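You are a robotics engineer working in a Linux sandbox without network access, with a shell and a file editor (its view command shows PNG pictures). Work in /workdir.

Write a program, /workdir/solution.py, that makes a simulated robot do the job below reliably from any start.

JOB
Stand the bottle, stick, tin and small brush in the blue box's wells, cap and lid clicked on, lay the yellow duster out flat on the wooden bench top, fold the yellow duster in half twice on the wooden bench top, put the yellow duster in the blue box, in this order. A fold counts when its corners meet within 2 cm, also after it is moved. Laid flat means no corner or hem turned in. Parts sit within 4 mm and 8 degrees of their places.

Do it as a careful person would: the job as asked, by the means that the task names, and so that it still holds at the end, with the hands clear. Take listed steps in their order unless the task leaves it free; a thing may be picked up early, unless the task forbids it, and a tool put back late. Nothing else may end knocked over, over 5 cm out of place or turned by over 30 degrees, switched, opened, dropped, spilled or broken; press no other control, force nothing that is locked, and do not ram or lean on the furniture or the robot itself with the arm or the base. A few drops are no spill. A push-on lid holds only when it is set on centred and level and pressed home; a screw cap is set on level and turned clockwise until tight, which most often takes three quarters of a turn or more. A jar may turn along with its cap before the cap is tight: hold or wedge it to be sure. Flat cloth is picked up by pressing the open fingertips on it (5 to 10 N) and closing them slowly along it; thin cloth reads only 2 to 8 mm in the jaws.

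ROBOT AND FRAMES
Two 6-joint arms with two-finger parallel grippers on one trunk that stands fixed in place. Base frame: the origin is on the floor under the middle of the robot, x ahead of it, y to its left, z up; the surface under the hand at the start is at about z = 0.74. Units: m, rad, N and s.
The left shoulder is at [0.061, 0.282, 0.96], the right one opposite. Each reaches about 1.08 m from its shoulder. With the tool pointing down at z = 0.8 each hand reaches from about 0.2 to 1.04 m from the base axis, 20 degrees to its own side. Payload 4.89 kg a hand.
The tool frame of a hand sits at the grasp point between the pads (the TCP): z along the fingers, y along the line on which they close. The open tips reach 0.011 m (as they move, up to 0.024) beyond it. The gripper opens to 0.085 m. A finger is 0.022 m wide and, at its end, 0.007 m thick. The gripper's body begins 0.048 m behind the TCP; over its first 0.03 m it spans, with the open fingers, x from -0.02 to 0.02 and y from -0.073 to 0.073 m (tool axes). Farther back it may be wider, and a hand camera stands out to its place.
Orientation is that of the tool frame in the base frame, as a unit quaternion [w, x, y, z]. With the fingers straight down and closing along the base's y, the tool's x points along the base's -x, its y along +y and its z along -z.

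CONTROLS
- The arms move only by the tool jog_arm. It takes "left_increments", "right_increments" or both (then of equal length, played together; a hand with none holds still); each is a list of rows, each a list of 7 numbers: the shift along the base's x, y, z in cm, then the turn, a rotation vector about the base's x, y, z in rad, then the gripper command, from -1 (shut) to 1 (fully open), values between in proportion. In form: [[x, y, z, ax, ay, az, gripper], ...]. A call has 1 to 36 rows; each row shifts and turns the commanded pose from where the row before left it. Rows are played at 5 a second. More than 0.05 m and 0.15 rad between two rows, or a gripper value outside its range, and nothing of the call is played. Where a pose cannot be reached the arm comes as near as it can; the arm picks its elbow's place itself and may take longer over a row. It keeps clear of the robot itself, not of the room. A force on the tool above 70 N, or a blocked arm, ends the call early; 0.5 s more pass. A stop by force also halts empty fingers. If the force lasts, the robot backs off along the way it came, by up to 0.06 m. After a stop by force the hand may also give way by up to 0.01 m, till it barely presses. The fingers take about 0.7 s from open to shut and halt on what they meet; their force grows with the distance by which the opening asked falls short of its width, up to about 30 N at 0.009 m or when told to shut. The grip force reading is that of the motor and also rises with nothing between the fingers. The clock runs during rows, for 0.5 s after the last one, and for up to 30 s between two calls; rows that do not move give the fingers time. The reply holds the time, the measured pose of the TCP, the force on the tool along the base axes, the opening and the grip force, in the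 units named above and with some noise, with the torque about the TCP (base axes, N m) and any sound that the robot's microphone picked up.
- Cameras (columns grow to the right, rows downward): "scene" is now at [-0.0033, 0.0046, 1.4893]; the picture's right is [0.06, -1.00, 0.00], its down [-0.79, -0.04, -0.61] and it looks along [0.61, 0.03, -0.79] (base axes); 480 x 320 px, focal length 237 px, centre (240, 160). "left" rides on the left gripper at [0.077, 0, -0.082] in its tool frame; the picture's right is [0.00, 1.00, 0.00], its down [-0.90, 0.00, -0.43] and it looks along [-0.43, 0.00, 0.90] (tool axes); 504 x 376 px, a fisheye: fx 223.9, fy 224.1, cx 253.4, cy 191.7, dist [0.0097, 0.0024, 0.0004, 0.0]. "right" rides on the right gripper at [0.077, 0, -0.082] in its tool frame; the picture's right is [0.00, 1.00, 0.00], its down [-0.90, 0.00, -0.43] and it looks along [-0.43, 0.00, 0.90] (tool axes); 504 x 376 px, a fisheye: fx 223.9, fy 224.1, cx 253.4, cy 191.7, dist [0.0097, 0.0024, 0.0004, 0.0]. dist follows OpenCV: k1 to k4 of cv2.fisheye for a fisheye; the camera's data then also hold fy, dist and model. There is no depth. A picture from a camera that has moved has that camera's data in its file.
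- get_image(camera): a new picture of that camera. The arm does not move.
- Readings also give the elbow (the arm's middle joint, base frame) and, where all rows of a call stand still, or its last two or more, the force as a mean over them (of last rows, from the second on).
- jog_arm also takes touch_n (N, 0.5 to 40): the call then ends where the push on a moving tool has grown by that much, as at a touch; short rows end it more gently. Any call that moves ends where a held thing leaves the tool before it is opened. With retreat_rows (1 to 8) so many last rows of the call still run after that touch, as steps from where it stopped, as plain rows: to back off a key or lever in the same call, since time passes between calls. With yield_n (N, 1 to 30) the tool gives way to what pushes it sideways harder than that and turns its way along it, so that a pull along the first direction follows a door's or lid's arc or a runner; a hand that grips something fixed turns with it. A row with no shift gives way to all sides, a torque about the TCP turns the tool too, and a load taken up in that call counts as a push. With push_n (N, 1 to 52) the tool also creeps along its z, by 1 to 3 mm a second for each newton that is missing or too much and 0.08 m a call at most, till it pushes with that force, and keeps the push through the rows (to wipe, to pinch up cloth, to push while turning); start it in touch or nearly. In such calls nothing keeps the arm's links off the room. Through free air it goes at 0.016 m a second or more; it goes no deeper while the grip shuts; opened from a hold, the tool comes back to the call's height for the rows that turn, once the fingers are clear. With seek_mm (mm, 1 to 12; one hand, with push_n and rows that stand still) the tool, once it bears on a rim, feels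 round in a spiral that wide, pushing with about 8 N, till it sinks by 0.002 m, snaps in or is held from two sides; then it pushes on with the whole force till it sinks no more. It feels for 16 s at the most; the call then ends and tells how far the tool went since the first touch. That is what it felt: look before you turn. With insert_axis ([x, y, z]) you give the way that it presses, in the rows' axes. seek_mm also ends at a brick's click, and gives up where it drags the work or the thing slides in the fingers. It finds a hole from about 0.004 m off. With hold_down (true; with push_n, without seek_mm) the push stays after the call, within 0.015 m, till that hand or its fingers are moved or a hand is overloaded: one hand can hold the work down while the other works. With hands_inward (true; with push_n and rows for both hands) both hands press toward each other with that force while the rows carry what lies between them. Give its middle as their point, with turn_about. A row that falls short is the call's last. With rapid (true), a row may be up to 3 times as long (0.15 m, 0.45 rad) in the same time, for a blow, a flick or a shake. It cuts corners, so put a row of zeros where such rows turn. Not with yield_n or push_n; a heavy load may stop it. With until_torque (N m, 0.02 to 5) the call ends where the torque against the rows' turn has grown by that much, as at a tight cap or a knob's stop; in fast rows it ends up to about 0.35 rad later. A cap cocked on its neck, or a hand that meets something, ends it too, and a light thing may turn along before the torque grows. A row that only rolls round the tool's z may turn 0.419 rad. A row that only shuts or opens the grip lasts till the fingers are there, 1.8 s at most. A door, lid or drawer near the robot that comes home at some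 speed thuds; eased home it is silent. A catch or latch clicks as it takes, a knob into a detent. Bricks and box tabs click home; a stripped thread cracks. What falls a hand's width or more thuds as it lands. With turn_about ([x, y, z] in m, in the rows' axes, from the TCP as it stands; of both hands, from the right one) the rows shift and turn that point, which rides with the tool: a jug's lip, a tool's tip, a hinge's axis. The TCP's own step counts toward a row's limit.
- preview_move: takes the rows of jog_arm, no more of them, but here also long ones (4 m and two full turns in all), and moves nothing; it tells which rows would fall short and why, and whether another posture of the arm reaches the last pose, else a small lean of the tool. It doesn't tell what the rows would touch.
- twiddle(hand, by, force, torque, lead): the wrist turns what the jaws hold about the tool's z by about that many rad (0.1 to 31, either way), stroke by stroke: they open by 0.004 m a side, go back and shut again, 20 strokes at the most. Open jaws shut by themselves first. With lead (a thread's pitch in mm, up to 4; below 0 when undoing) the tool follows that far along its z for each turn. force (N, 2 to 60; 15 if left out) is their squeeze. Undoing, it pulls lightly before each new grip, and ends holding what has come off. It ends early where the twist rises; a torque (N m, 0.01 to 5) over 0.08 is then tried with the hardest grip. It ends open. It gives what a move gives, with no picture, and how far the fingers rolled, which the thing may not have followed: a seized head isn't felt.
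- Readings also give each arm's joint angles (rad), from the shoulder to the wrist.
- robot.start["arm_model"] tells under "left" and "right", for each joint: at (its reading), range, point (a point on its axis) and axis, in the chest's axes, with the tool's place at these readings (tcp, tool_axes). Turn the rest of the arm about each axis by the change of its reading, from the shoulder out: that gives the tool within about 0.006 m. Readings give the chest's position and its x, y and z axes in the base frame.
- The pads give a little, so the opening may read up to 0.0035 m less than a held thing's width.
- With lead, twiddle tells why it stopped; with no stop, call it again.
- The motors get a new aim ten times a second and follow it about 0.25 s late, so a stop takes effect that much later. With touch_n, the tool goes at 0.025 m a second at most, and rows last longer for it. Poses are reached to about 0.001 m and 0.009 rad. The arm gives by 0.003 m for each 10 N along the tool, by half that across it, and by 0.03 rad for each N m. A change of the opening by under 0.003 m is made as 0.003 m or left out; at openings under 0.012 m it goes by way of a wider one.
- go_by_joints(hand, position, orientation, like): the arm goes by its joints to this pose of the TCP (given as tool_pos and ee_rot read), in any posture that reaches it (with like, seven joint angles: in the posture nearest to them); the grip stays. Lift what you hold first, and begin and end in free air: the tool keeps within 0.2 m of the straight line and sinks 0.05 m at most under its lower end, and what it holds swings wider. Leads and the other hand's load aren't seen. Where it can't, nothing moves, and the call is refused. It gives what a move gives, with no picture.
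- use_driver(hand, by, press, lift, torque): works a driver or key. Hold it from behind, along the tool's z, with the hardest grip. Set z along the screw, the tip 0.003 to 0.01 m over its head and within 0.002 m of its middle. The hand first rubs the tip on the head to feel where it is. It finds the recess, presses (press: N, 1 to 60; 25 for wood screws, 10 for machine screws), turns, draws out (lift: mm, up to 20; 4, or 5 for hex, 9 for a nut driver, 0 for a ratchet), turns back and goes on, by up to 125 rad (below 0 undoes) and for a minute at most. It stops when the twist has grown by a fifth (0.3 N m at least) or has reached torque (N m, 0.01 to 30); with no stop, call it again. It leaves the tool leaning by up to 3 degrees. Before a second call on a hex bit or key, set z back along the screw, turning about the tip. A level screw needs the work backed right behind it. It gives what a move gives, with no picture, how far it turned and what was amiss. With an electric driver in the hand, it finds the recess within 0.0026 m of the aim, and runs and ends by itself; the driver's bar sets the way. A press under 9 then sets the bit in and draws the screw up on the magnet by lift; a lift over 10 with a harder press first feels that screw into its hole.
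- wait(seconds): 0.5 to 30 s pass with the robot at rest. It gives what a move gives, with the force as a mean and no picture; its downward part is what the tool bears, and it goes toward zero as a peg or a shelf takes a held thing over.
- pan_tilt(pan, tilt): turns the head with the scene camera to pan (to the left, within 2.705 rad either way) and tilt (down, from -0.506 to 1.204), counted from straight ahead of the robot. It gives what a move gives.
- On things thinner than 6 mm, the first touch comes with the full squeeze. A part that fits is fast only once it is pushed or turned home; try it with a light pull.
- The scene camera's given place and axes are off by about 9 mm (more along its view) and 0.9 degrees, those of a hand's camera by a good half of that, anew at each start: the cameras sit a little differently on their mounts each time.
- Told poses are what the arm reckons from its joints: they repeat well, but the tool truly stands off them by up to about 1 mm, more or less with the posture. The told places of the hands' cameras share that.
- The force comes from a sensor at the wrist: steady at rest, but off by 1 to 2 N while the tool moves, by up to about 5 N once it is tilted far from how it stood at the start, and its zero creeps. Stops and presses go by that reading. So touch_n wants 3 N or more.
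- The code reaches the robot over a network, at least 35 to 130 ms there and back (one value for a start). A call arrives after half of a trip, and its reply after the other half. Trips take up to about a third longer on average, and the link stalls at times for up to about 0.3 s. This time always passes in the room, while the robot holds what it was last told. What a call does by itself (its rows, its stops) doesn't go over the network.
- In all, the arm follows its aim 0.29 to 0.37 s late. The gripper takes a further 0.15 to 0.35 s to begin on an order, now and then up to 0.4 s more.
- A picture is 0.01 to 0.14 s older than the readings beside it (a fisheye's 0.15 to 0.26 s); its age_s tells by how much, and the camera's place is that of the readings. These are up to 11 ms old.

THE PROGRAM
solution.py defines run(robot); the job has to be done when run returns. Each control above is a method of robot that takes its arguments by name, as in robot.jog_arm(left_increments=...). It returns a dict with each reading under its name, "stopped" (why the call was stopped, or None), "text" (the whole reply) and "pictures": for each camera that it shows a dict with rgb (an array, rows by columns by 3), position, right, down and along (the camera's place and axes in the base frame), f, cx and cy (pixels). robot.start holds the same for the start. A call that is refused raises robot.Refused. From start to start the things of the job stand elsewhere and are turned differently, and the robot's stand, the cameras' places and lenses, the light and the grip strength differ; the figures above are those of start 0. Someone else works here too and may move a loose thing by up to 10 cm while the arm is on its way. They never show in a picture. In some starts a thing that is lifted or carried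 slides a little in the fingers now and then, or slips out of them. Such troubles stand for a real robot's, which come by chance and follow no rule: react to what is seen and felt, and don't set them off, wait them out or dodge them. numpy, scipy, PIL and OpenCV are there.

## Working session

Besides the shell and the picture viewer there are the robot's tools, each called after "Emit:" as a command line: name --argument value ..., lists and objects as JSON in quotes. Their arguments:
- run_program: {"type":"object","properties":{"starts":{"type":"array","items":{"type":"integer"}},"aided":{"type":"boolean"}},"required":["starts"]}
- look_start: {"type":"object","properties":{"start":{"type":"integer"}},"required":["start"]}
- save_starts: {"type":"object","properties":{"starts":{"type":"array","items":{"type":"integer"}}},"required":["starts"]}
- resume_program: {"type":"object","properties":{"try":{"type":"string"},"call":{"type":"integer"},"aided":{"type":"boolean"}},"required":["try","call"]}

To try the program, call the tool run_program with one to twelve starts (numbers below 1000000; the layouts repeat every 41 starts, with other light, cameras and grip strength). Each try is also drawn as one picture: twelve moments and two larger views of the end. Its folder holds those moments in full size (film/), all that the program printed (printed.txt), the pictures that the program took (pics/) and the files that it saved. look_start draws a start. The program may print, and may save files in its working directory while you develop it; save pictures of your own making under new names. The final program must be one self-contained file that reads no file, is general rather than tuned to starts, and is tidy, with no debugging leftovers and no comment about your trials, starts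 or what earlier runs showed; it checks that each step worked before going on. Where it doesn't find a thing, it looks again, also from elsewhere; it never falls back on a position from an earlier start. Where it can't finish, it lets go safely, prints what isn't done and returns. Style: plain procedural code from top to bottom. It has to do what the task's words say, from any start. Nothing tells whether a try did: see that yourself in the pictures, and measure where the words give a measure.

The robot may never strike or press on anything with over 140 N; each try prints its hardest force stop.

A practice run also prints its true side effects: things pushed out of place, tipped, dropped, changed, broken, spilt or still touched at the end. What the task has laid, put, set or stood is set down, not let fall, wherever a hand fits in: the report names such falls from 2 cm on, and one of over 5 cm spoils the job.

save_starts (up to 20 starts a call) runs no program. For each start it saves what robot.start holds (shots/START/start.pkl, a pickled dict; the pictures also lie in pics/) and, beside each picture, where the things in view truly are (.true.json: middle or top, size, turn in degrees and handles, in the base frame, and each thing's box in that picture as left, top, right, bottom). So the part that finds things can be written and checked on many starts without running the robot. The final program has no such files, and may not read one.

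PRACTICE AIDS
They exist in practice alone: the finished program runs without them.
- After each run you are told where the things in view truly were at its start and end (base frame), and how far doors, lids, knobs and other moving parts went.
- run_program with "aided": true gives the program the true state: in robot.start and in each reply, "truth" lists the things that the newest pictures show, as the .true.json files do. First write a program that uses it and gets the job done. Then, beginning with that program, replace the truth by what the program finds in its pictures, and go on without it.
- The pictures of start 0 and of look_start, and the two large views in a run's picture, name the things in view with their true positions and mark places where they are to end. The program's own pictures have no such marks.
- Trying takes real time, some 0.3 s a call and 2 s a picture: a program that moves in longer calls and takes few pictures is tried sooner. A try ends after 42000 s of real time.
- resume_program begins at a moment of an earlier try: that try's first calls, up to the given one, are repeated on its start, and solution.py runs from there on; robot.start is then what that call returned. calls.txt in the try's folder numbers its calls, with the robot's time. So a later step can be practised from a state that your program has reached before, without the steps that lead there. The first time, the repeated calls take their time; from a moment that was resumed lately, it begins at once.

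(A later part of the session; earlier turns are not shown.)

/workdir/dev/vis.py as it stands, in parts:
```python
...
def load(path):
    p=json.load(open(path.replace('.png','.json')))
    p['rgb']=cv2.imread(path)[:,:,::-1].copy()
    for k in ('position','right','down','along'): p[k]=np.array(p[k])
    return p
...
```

Emit:
run_program --starts '[0,3,9,20,25,26,32,39]' --aided true

```text
start 0: the program ran to its end; ended at 54 s after 42 calls; force stops 0; side effects: none; picture: runs/012_start0/film.png
truly, at the start (base frame, m): cleaner bottle middle [0.538, 0.165, 0.79], turned -14.0 degrees; filler stick middle [0.855, -0.075, 0.769], turned 116.0 degrees; wax tin middle [0.64, 0.012, 0.759], turned -47.0 degrees; seam brush middle [0.957, 0.1, 0.757], turned 68.0 degrees; bottle cap middle [0.581, 0.09, 0.753], turned -45.0 degrees; tin lid middle [0.828, 0.036, 0.745], turned -30.0 degrees; yellow duster middle [0.667, 0.14, 0.759], its own corners [[0.689, 0.196, 0.75], [0.762, 0.181, 0.745], [0.595, 0.08, 0.741], [0.57, 0.142, 0.741]], 26% lying open; wooden bench top top [1.064, -0.308, 0.74], turned -45.0 degrees; blue box top [0.471, -0.047, 0.744], turned -45.0 degrees; green tray middle [0.636, -0.325, 0.752], turned -45.0 degrees; care kit box middle [0.499, -0.074, 0.756], turned -45.0 degrees
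truly, at the end (base frame, m): cleaner bottle middle [0.538, 0.165, 0.79], turned -14.0 degrees; filler stick middle [0.855, -0.075, 0.769], turned 116.0 degrees; wax tin middle [0.64, 0.012, 0.759], turned -47.0 degrees; seam brush middle [0.957, 0.1, 0.757], turned 68.0 degrees; bottle cap middle [0.581, 0.09, 0.753], turned -45.0 degrees; tin lid middle [0.828, 0.036, 0.745], turned -30.0 degrees; yellow duster middle [0.667, 0.14, 0.759], its own corners [[0.689, 0.196, 0.75], [0.762, 0.181, 0.745], [0.595, 0.08, 0.741], [0.57, 0.142, 0.741]], 26% lying open; wooden bench top top [1.064, -0.308, 0.74], turned -45.0 degrees; blue box top [0.471, -0.047, 0.744], turned -45.0 degrees; green tray middle [0.636, -0.325, 0.752], turned -45.0 degrees; care kit box middle [0.499, -0.074, 0.756], turned -45.0 degrees

start 3: the program ran to its end; ended at 51 s after 42 calls; force stops 0; side effects: none; picture: runs/012_start3/film.png
truly, at the start (base frame, m): cleaner bottle middle [0.558, 0.1, 0.79], turned -55.0 degrees; filler stick middle [0.712, -0.04, 0.769], turned -98.0 degrees; wax tin middle [0.833, 0.028, 0.759], turned -64.0 degrees; seam brush middle [0.781, -0.229, 0.757], turned -124.0 degrees; bottle cap middle [0.965, 0.135, 0.753], turned 58.0 degrees; tin lid middle [0.639, 0.192, 0.745], turned 114.0 degrees; yellow duster middle [0.702, 0.104, 0.757], its own corners [[0.724, 0.16, 0.75], [0.797, 0.146, 0.744], [0.629, 0.045, 0.741], [0.605, 0.107, 0.741]], 26% lying open; wooden bench top top [1.1, -0.343, 0.74], turned -45.0 degrees; blue box top [0.507, -0.082, 0.744], turned -45.0 degrees; green tray middle [0.672, -0.36, 0.752], turned -45.0 degrees; care kit box middle [0.534, -0.109, 0.756], turned -45.0 degrees
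truly, at the end (base frame, m): cleaner bottle middle [0.558, 0.1, 0.79], turned -55.0 degrees; filler stick middle [0.712, -0.04, 0.769], turned -98.0 degrees; wax tin middle [0.833, 0.028, 0.759], turned -64.0 degrees; seam brush middle [0.781, -0.229, 0.757], turned -124.0 degrees; bottle cap middle [0.965, 0.135, 0.753], turned 58.0 degrees; tin lid middle [0.639, 0.192, 0.745], turned 114.0 degrees; yellow duster middle [0.702, 0.104, 0.757], its own corners [[0.724, 0.16, 0.75], [0.797, 0.146, 0.744], [0.629, 0.045, 0.741], [0.605, 0.107, 0.741]], 26% lying open; wooden bench top top [1.1, -0.343, 0.74], turned -45.0 degrees; blue box top [0.507, -0.082, 0.744], turned -45.0 degrees; green tray middle [0.672, -0.36, 0.752], turned -45.0 degrees; care kit box middle [0.534, -0.109, 0.756], turned -45.0 degrees

start 9: the program ran to its end; ended at 53 s after 42 calls; force stops 0; side effects: none; picture: runs/012_start9/film.png
truly, at the start (base frame, m): cleaner bottle middle [0.9, 0.081, 0.79], turned -63.0 degrees; filler stick middle [0.87, -0.057, 0.769], turned -127.0 degrees; wax tin middle [0.685, 0.04, 0.759], turned -34.0 degrees; seam brush middle [0.798, 0.157, 0.757], turned 163.0 degrees; bottle cap middle [0.991, 0.019, 0.753], turned -41.0 degrees; tin lid middle [0.784, -0.092, 0.745], turned 55.0 degrees; yellow duster middle [0.702, 0.175, 0.757], its own corners [[0.724, 0.231, 0.75], [0.797, 0.217, 0.744], [0.629, 0.116, 0.741], [0.605, 0.178, 0.741]], 26% lying open; wooden bench top top [1.1, -0.272, 0.74], turned -45.0 degrees; blue box top [0.507, -0.012, 0.744], turned -45.0 degrees; green tray middle [0.672, -0.29, 0.752], turned -45.0 degrees; care kit box middle [0.534, -0.039, 0.756], turned -45.0 degrees
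truly, at the end (base frame, m): cleaner bottle middle [0.9, 0.081, 0.79], turned -63.0 degrees; filler stick middle [0.87, -0.057, 0.769], turned -127.0 degrees; wax tin middle [0.685, 0.04, 0.759], turned -34.0 degrees; seam brush middle [0.798, 0.157, 0.757], turned 163.0 degrees; bottle cap middle [0.991, 0.019, 0.753], turned -41.0 degrees; tin lid middle [0.784, -0.092, 0.745], turned 55.0 degrees; yellow duster middle [0.702, 0.175, 0.757], its own corners [[0.724, 0.231, 0.75], [0.797, 0.217, 0.744], [0.629, 0.116, 0.741], [0.605, 0.178, 0.741]], 26% lying open; wooden bench top top [1.1, -0.272, 0.74], turned -45.0 degrees; blue box top [0.507, -0.012, 0.744], turned -45.0 degrees; green tray middle [0.672, -0.29, 0.752], turned -45.0 degrees

start 20: the program ran to its end; ended at 56 s after 42 calls; force stops 0; side effects: none; picture: runs/012_start20/film.png
truly, at the start (base frame, m): cleaner bottle middle [0.653, 0.211, 0.79], turned 153.0 degrees; filler stick middle [0.992, 0.058, 0.769], turned 97.0 degrees; wax tin middle [0.666, -0.007, 0.759], turned -60.0 degrees; seam brush middle [0.961, -0.141, 0.757], turned -65.0 degrees; bottle cap middle [0.754, -0.246, 0.753], turned -10.0 degrees; tin lid middle [0.912, 0.062, 0.745], turned 38.0 degrees; yellow duster middle [0.702, 0.105, 0.758], its own corners [[0.724, 0.16, 0.75], [0.797, 0.146, 0.744], [0.628, 0.046, 0.741], [0.605, 0.107, 0.741]], 25% lying open; wooden bench top top [1.1, -0.343, 0.74], turned -45.0 degrees; blue box top [0.507, -0.082, 0.744], turned -45.0 degrees; green tray middle [0.672, -0.36, 0.752], turned -45.0 degrees; care kit box middle [0.534, -0.109, 0.756], turned -45.0 degrees
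truly, at the end (base frame, m): cleaner bottle middle [0.653, 0.211, 0.79], turned 153.0 degrees; filler stick middle [0.992, 0.058, 0.769], turned 97.0 degrees; wax tin middle [0.666, -0.007, 0.759], turned -60.0 degrees; seam brush middle [0.961, -0.141, 0.757], turned -65.0 degrees; bottle cap middle [0.754, -0.246, 0.753], turned -10.0 degrees; tin lid middle [0.912, 0.062, 0.745], turned 38.0 degrees; yellow duster middle [0.702, 0.105, 0.758], its own corners [[0.724, 0.16, 0.75], [0.797, 0.146, 0.744], [0.628, 0.046, 0.741], [0.605, 0.107, 0.741]], 25% lying open; wooden bench top top [1.1, -0.343, 0.74], turned -45.0 degrees; blue box top [0.507, -0.082, 0.744], turned -45.0 degrees; green tray middle [0.672, -0.36, 0.752], turned -45.0 degrees; care kit box middle [0.534, -0.109, 0.756], turned -45.0 degrees

start 25: the program ran to its end; ended at 54 s after 42 calls; force stops 0; side effects: none; picture: runs/012_start25/film.png
truly, at the start (base frame, m): cleaner bottle middle [0.382, 0.117, 0.79], turned 173.0 degrees; filler stick middle [0.756, 0.436, 0.769], turned -3.0 degrees; wax tin middle [0.582, 0.132, 0.759], turned 6.0 degrees; seam brush middle [0.806, 0.264, 0.757], turned -50.0 degrees; bottle cap middle [0.702, 0.312, 0.753], turned -136.0 degrees; tin lid middle [0.795, 0.066, 0.745], turned 122.0 degrees; yellow duster middle [0.473, 0.22, 0.757], its own corners [[0.449, 0.275, 0.75], [0.51, 0.317, 0.744], [0.463, 0.127, 0.741], [0.402, 0.153, 0.741]], 26% lying open; wooden bench top top [1.07, 0.185, 0.74], turned 0.0 degrees; blue box top [0.466, -0.05, 0.744], turned 0.0 degrees; green tray middle [0.78, -0.13, 0.752], turned 0.0 degrees; care kit box middle [0.505, -0.05, 0.756], turned 0.0 degrees
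truly, at the end (base frame, m): cleaner bottle middle [0.382, 0.117, 0.79], turned 173.0 degrees; filler stick middle [0.756, 0.436, 0.769], turned -3.0 degrees; wax tin middle [0.582, 0.132, 0.759], turned 6.0 degrees; seam brush middle [0.806, 0.264, 0.757], turned -50.0 degrees; bottle cap middle [0.702, 0.312, 0.753], turned -136.0 degrees; tin lid middle [0.795, 0.066, 0.745], turned 122.0 degrees; yellow duster middle [0.473, 0.22, 0.757], its own corners [[0.449, 0.275, 0.75], [0.51, 0.317, 0.744], [0.463, 0.127, 0.741], [0.402, 0.153, 0.741]], 26% lying open; wooden bench top top [1.07, 0.185, 0.74], turned 0.0 degrees; blue box top [0.466, -0.05, 0.744], turned 0.0 degrees

start 26: the program ran to its end; ended at 52 s after 42 calls; force stops 0; side effects: none; picture: runs/012_start26/film.png
truly, at the start (base frame, m): cleaner bottle middle [0.577, 0.207, 0.79], turned -41.0 degrees; filler stick middle [0.796, -0.139, 0.769], turned -92.0 degrees; wax tin middle [0.616, -0.016, 0.759], turned -47.0 degrees; seam brush middle [0.671, -0.185, 0.757], turned 140.0 degrees; bottle cap middle [1.032, 0.063, 0.753], turned 94.0 degrees; tin lid middle [0.743, -0.008, 0.745], turned 13.0 degrees; yellow duster middle [0.631, 0.104, 0.757], its own corners [[0.654, 0.16, 0.75], [0.726, 0.146, 0.744], [0.559, 0.045, 0.741], [0.534, 0.107, 0.741]], 26% lying open; wooden bench top top [1.029, -0.343, 0.74], turned -45.0 degrees; blue box top [0.436, -0.082, 0.744], turned -45.0 degrees; care kit box middle [0.463, -0.11, 0.756], turned -45.0 degrees; green tray middle [0.601, -0.361, 0.752], turned -45.0 degrees
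truly, at the end (base frame, m): cleaner bottle middle [0.577, 0.207, 0.79], turned -41.0 degrees; filler stick middle [0.796, -0.139, 0.769], turned -92.0 degrees; wax tin middle [0.616, -0.016, 0.759], turned -47.0 degrees; seam brush middle [0.671, -0.185, 0.757], turned 140.0 degrees; bottle cap middle [1.032, 0.063, 0.753], turned 94.0 degrees; tin lid middle [0.743, -0.008, 0.745], turned 13.0 degrees; yellow duster middle [0.631, 0.104, 0.757], its own corners [[0.654, 0.16, 0.75], [0.726, 0.146, 0.744], [0.559, 0.045, 0.741], [0.534, 0.107, 0.741]], 26% lying open; wooden bench top top [1.029, -0.343, 0.74], turned -45.0 degrees; blue box top [0.436, -0.082, 0.744], turned -45.0 degrees; green tray middle [0.601, -0.361, 0.752], turned -45.0 degrees; care kit box middle [0.463, -0.11, 0.756], turned -45.0 degrees

start 32: the program ran to its end; ended at 55 s after 42 calls; force stops 0; side effects: none; picture: runs/012_start32/film.png
truly, at the start (base frame, m): cleaner bottle middle [0.528, 0.125, 0.79], turned 125.0 degrees; filler stick middle [0.809, -0.014, 0.769], turned 104.0 degrees; wax tin middle [0.919, 0.035, 0.759], turned 154.0 degrees; seam brush middle [0.729, -0.137, 0.757], turned -137.0 degrees; bottle cap middle [0.589, 0.051, 0.753], turned -44.0 degrees; tin lid middle [0.663, 0.006, 0.745], turned -35.0 degrees; yellow duster middle [0.666, 0.14, 0.758], its own corners [[0.689, 0.196, 0.75], [0.762, 0.181, 0.744], [0.595, 0.082, 0.741], [0.569, 0.142, 0.741]], 26% lying open; wooden bench top top [1.064, -0.307, 0.74], turned -45.0 degrees; blue box top [0.471, -0.047, 0.744], turned -45.0 degrees; green tray middle [0.636, -0.325, 0.752], turned -45.0 degrees; care kit box middle [0.499, -0.074, 0.756], turned -45.0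 degrees
truly, at the end (base frame, m): cleaner bottle middle [0.528, 0.125, 0.79], turned 125.0 degrees; filler stick middle [0.809, -0.014, 0.769], turned 104.0 degrees; wax tin middle [0.919, 0.035, 0.759], turned 154.0 degrees; seam brush middle [0.729, -0.137, 0.757], turned -137.0 degrees; bottle cap middle [0.589, 0.051, 0.753], turned -44.0 degrees; tin lid middle [0.663, 0.006, 0.745], turned -35.0 degrees; yellow duster middle [0.666, 0.14, 0.758], its own corners [[0.689, 0.196, 0.75], [0.762, 0.181, 0.744], [0.595, 0.082, 0.741], [0.569, 0.142, 0.741]], 26% lying open; wooden bench top top [1.064, -0.307, 0.74], turned -45.0 degrees; blue box top [0.471, -0.047, 0.744], turned -45.0 degrees; green tray middle [0.636, -0.325, 0.752], turned -45.0 degrees; care kit box middle [0.499, -0.074, 0.756], turned -45.0 degrees

start 39: the program ran to its end; ended at 51 s after 42 calls; force stops 0; side effects: none; picture: runs/012_start39/film.png
truly, at the start (base frame, m): cleaner bottle middle [0.828, -0.15, 0.79], turned -136.0 degrees; filler stick middle [0.918, -0.148, 0.769], turned 134.0 degrees; wax tin middle [0.727, -0.044, 0.759], turned -52.0 degrees; seam brush middle [0.983, -0.078, 0.757], turned -44.0 degrees; bottle cap middle [0.654, 0.14, 0.753], turned 6.0 degrees; tin lid middle [0.864, -0.076, 0.745], turned 19.0 degrees; yellow duster middle [0.737, 0.069, 0.758], its own corners [[0.76, 0.125, 0.75], [0.832, 0.111, 0.744], [0.665, 0.01, 0.741], [0.64, 0.072, 0.741]], 26% lying open; wooden bench top top [1.135, -0.378, 0.74], turned -45.0 degrees; blue box top [0.542, -0.118, 0.744], turned -45.0 degrees; green tray middle [0.707, -0.396, 0.752], turned -45.0 degrees; care kit box middle [0.569, -0.145, 0.756], turned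 -45.0 degrees
truly, at the end (base frame, m): cleaner bottle middle [0.828, -0.15, 0.79], turned -136.0 degrees; filler stick middle [0.918, -0.148, 0.769], turned 134.0 degrees; wax tin middle [0.727, -0.044, 0.759], turned -52.0 degrees; seam brush middle [0.983, -0.078, 0.757], turned -44.0 degrees; bottle cap middle [0.654, 0.14, 0.753], turned 6.0 degrees; tin lid middle [0.864, -0.076, 0.745], turned 19.0 degrees; yellow duster middle [0.737, 0.069, 0.758], its own corners [[0.76, 0.125, 0.75], [0.832, 0.111, 0.744], [0.665, 0.01, 0.741], [0.64, 0.072, 0.741]], 26% lying open; wooden bench top top [1.135, -0.378, 0.74], turned -45.0 degrees; blue box top [0.542, -0.118, 0.744], turned -45.0 degrees; green tray middle [0.707, -0.396, 0.752], turned -45.0 degrees; care kit box middle [0.569, -0.145, 0.756], turned -45.0 degrees
```

```bash
cd /workdir; for f in runs/012_*/log.pkl; do ls -la $f; done | head -3; cat runs/012_*/printed.txt; cat > dev/data.py <<'E'
import pickle,glob,numpy as np,cv2
def logs(pat='012_*'):
    return {f.split('/')[-2]:pickle.load(open(f,'rb')) for f in sorted(glob.glob(f'/workdir/runs/{pat}/log.pkl'))}
def grid(ims,out,cols,scale=1):
    h=max(i.shape[0] for i in ims); w=max(i.shape[1] for i in ims); rows=(len(ims)+cols-1)//cols
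    M=np.zeros((rows*h,cols*w,3),np.uint8)
    for k,i in enumerate(ims):
        if i.ndim==2: i=np.dstack([i]*3)
        M[k//cols*h:k//cols*h+i.shape[0],k%cols*w:k%cols*w+i.shape[1]]=i
    if scale!=1: M=cv2.resize(M,None,fx=scale,fy=scale,interpolation=cv2.INTER_AREA if scale<1 else cv2.INTER_CUBIC)
    cv2.imwrite(out,M[:,:,::-1])
E
cd dev; python3 - <<'E'
from data import *
L=logs()
ims=[e['pic']['rgb'] for k in ['012_start0','012_start32'] for e in L[k] if e['tag'] in('survey','bottle cap')]
ims+=[e['pic']['rgb'] for k in ['012_start9'] for e in L[k] if e['tag']=='cal'][:4]
grid(ims,'/tmp/a.png',4,0.9)
E
```

```text
-rw-r--r-- 1 agent agent 11310654 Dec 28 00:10 runs/012_start0/log.pkl
-rw-r--r-- 1 agent agent 11310651 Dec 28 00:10 runs/012_start20/log.pkl
-rw-r--r-- 1 agent agent 11309555 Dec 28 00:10 runs/012_start25/log.pkl
```

View /tmp/a.png

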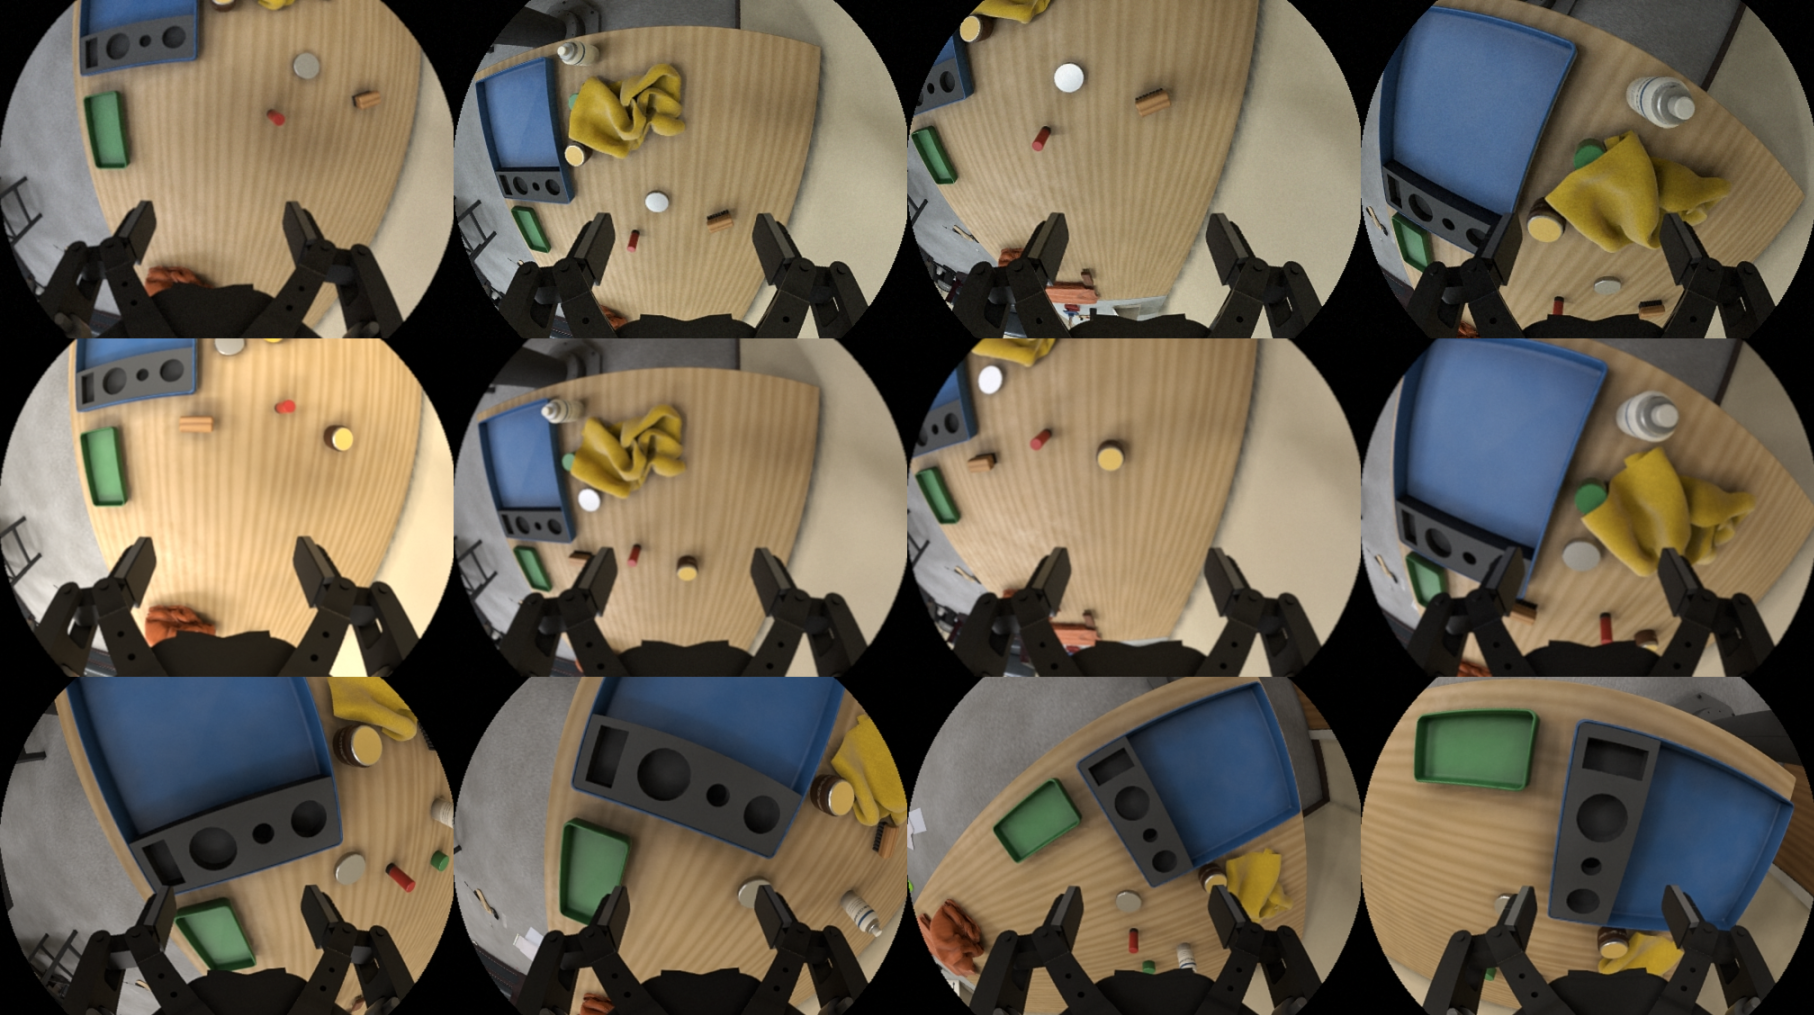

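```bash
cd /workdir && ls && ls dev runs && cat dev/p1_motion.py
```

```text
dev
pics
runs
shots
solution.py
start0
tools_sum.py
dev:
base.py
c1.py
c2.py
c3.py
d1.py
data.py
e1.py
e2.py
mont.py
p1_motion.py
vis.py

runs:
002_start1
005_start1
006_start1
007_start4
008_start13
008_start40
009_start13
010_start13
011_start13
012_start0
012_start20
012_start25
012_start26
012_start3
012_start32
012_start39
012_start9
"""Pack the care kit, lay the duster out flat, fold it twice and put it in the box."""
import math
from types import SimpleNamespace

import cv2
import numpy as np
from scipy.optimize import least_squares
from scipy.spatial.transform import Rotation

HANDS = ("left", "right")
SIDE = {"left": 1.0, "right": -1.0}
UP = np.array([0.0, 0.0, 1.0])
TABLE = 0.74
FULL_OPEN = 0.085
CAMERA_AT = np.array([0.077, 0.0, -0.082])
LONGEST_STRETCH = 0.808
NO_LEAN = np.zeros(2)

st = SimpleNamespace()


class Trouble(Exception):
    """A step that did not work."""


# ---------------------------------------------------------------- geometry

def wrap(angle, period=2 * math.pi):
    return (angle + period / 2) % period - period / 2


def heading(angle):
    return np.array([math.cos(angle), math.sin(angle), 0.0])


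def bearing(vector):
    return math.atan2(vector[1], vector[0])


def at_height(point, z):
    return np.array([point[0], point[1], z])


def flat_distance(a, b):
    return math.hypot(a[0] - b[0], a[1] - b[1])


def attitude(yaw, lean=NO_LEAN):
    """Tool pointing down, camera on the side opposite to yaw, fingers then leant along lean."""
    return (Rotation.from_rotvec([lean[1], -lean[0], 0.0])
            * Rotation.from_euler("yz", [math.pi, yaw]))


def yaw_and_lean(rotation):
    z = rotation.as_matrix()[:, 2]
    lean = z[:2] * math.atan2(math.hypot(z[0], z[1]), -z[2]) / max(math.hypot(z[0], z[1]), 1e-9)
    upright = Rotation.from_rotvec([-lean[1], lean[0], 0.0]) * rotation
    return bearing(-upright.as_matrix()[:, 0]), lean


def tip_length(opening):
    """How far the fingertips reach beyond the TCP at this opening."""
    return math.sqrt(0.0571 ** 2 - (opening / 2 - 0.005) ** 2) - 0.0328


def on_bench(u, v, z=TABLE):
    """A point u from the bench's near end and v from its front edge towards the wall."""
    return at_height(st.bench_corner + u * heading(st.bench_yaw) + v * heading(st.bench_yaw + math.pi / 2), z)


def bench_uv(points):
    offset = np.asarray(points)[..., :2] - st.bench_corner[:2]
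    return np.stack([offset @ heading(st.bench_yaw)[:2], offset @ heading(st.bench_yaw + math.pi / 2)[:2]], -1)


# ---------------------------------------------------------------- the arms' shape and reach

def shoulder(hand):
    return np.array([0.06, 0.42 * SIDE[hand], 0.96])


def arm_heading(hand, wrist):
    d = wrist - shoulder(hand)
    return bearing(d) + SIDE[hand] * math.asin(min(1.0, 0.133 / math.hypot(d[0], d[1])))


def arm_shape(hand, position, rotation):
    """Stretch of the arm, roll of its last joint and balls (x, y, z, radius) that cover its links."""
    axes = rotation.as_matrix()
    z = axes[:, 2]
    wrist = position - 0.242 * z
    angle = arm_heading(hand, wrist)
    ahead, across = heading(angle), heading(angle + math.pi / 2)
    outward = SIDE[hand] * across
    link = np.cross(z, across)
    link /= np.linalg.norm(link)
    inner = wrist - 0.1 * link
    r, h = (inner - shoulder(hand)) @ ahead, inner[2] - 0.96
    stretch = math.hypot(r, h)
    roll = math.atan2(np.cross(link, axes[:, 0]) @ z, -axes[:, 0] @ link)
    rise = math.atan2(h, r) + math.acos(min(1.0, (0.425 ** 2 + stretch ** 2 - 0.392 ** 2) / (0.85 * stretch)))
    elbow = shoulder(hand) + 0.425 * (math.cos(rise) * ahead + math.sin(rise) * UP)
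    outer = inner + 0.127 * outward
    balls = [[*(elbow + (outer - elbow) * s), 0.05] for s in (0.25, 0.5, 0.75)]
    balls += [[*elbow, 0.075], [*(elbow - 0.138 * outward), 0.075], [*outer, 0.06],
              [*(inner + 0.06 * outward), 0.045], [*inner, 0.05], [*(inner - 0.02 * link), 0.05],
              [*wrist, 0.05], [*(position - 0.17 * z), 0.042], [*(position - 0.11 * z), 0.042],
              [*(position + axes @ CAMERA_AT), 0.028]]
    return stretch, roll, np.array(balls)


def wall_gap(balls):
    return float(np.min(st.bench_width - bench_uv(balls)[:, 1] - balls[:, 3]))


def can_reach(hand, position, yaw, lean=NO_LEAN):
    stretch, roll, balls = arm_shape(hand, position, attitude(yaw, lean))
    return (0.2 < stretch < LONGEST_STRETCH and abs(roll) < 2.95 and wall_gap(balls) > 0.012
            and np.min(balls[:, 2] - balls[:, 3]) > TABLE + 0.008)


def least_lean(hand, position, yaw, lean=NO_LEAN, most=1.05):
    """The lean nearest to the wished one with which the hand gets there, or None."""
    out = heading(bearing(position - shoulder(hand)))[:2]
    to_wall = heading(st.bench_yaw + math.pi / 2)[:2]
    for amount in np.arange(0.0, most, 0.05):
        for way in (out, (out + to_wall) / np.linalg.norm(out + to_wall), to_wall):
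            if can_reach(hand, position, yaw, lean + amount * way):
                return lean + amount * way
    return None


# ---------------------------------------------------------------- moving

def keep(reply):
    st.reply = reply
    st.heard += [line for line in reply["text"].splitlines() if line.startswith("heard")]
    return reply


def tool_position(hand):
    return np.array(st.reply[hand + "_tool_pos"])


def tool_rotation(hand):
    w, x, y, z = st.reply[hand + "_ee_rot"]
    return Rotation.from_quat([x, y, z, w])


def tool_yaw(hand):
    return yaw_and_lean(tool_rotation(hand))[0]


def opening(hand):
    return st.reply[hand + "_opening"]


def grip_command(width):
    return float(np.clip(2 * width / FULL_OPEN - 1, -1, 1))


def still_rows(hand, count):
    return [[0.0] * 6 + [st.grip[hand]]] * count


def play(rows, **options):
    """Play rows for one or both hands, in calls of at most 36; returns why they stopped, or None."""
    for first in range(0, len(next(iter(rows.values()))), 36):
        part = {hand: [[float(x) for x in row] for row in rows[hand][first:first + 36]] for hand in rows}
        reply = keep(st.robot.jog_arm(**{hand + "_increments": part[hand] for hand in part}, **options))
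        for hand in part:
            st.grip[hand] = part[hand][-1][6]
        if reply["stopped"]:
            return reply["stopped"]
    return None


def unwound(hand, position, yaw):
    """The yaw, counted so that the way to it does not cross the last joint's stop."""
    middle = arm_heading(hand, position)
    return middle + wrap(yaw - middle)


def path_rows(paths, step):
    """Rows that lead the hands together through their lists of (position, yaw, lean)."""
    rows, now = {hand: [] for hand in paths}, {}
    for hand in paths:
        yaw, lean = yaw_and_lean(tool_rotation(hand))
        now[hand] = np.r_[tool_position(hand), unwound(hand, tool_position(hand), yaw), lean]
    for poses in zip(*paths.values()):
        goal = {hand: np.r_[p, unwound(hand, p, yaw), lean] for hand, (p, yaw, lean) in zip(paths, poses)}
        count = math.ceil(max(max(np.linalg.norm((goal[hand] - now[hand])[:3]) / step,
                                  np.linalg.norm((goal[hand] - now[hand])[3:]) / 0.14, 1) for hand in paths))
        for hand in paths:
            way = np.linspace(now[hand], goal[hand], count + 1)
            for a, b in zip(way, way[1:]):
                turn = attitude(b[3], b[4:]) * attitude(a[3], a[4:]).inv()
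                rows[hand].append([*(100 * (b - a)[:3]), *turn.as_rotvec(), st.grip[hand]])
        now = goal
    return rows


def travel(paths, step=0.045, rest=0, **options):
    rows = path_rows(paths, step)
    return play({hand: rows[hand] + still_rows(hand, rest) for hand in rows}, **options)


def pose(hand, position, yaw, lean=NO_LEAN):
    """A pose at this place that the hand can take, leaning no more than it must."""
    found = least_lean(hand, position, yaw, lean)
    if found is None:
        raise Trouble("the %s hand cannot reach %s" % (hand, np.round(position, 2)))
    return position, yaw, found


def shift(hand, by, step=0.045, rest=0, **options):
    return travel({hand: [(tool_position(hand) + by, *yaw_and_lean(tool_rotation(hand)))]}, step, rest, **options)


def set_jaws(hands, width, count=1):
    goal = grip_command(width)
    play({hand: [[0.0] * 6 + [g] for g in np.linspace(st.grip[hand], goal, count + 1)[1:]] for hand in hands})
```

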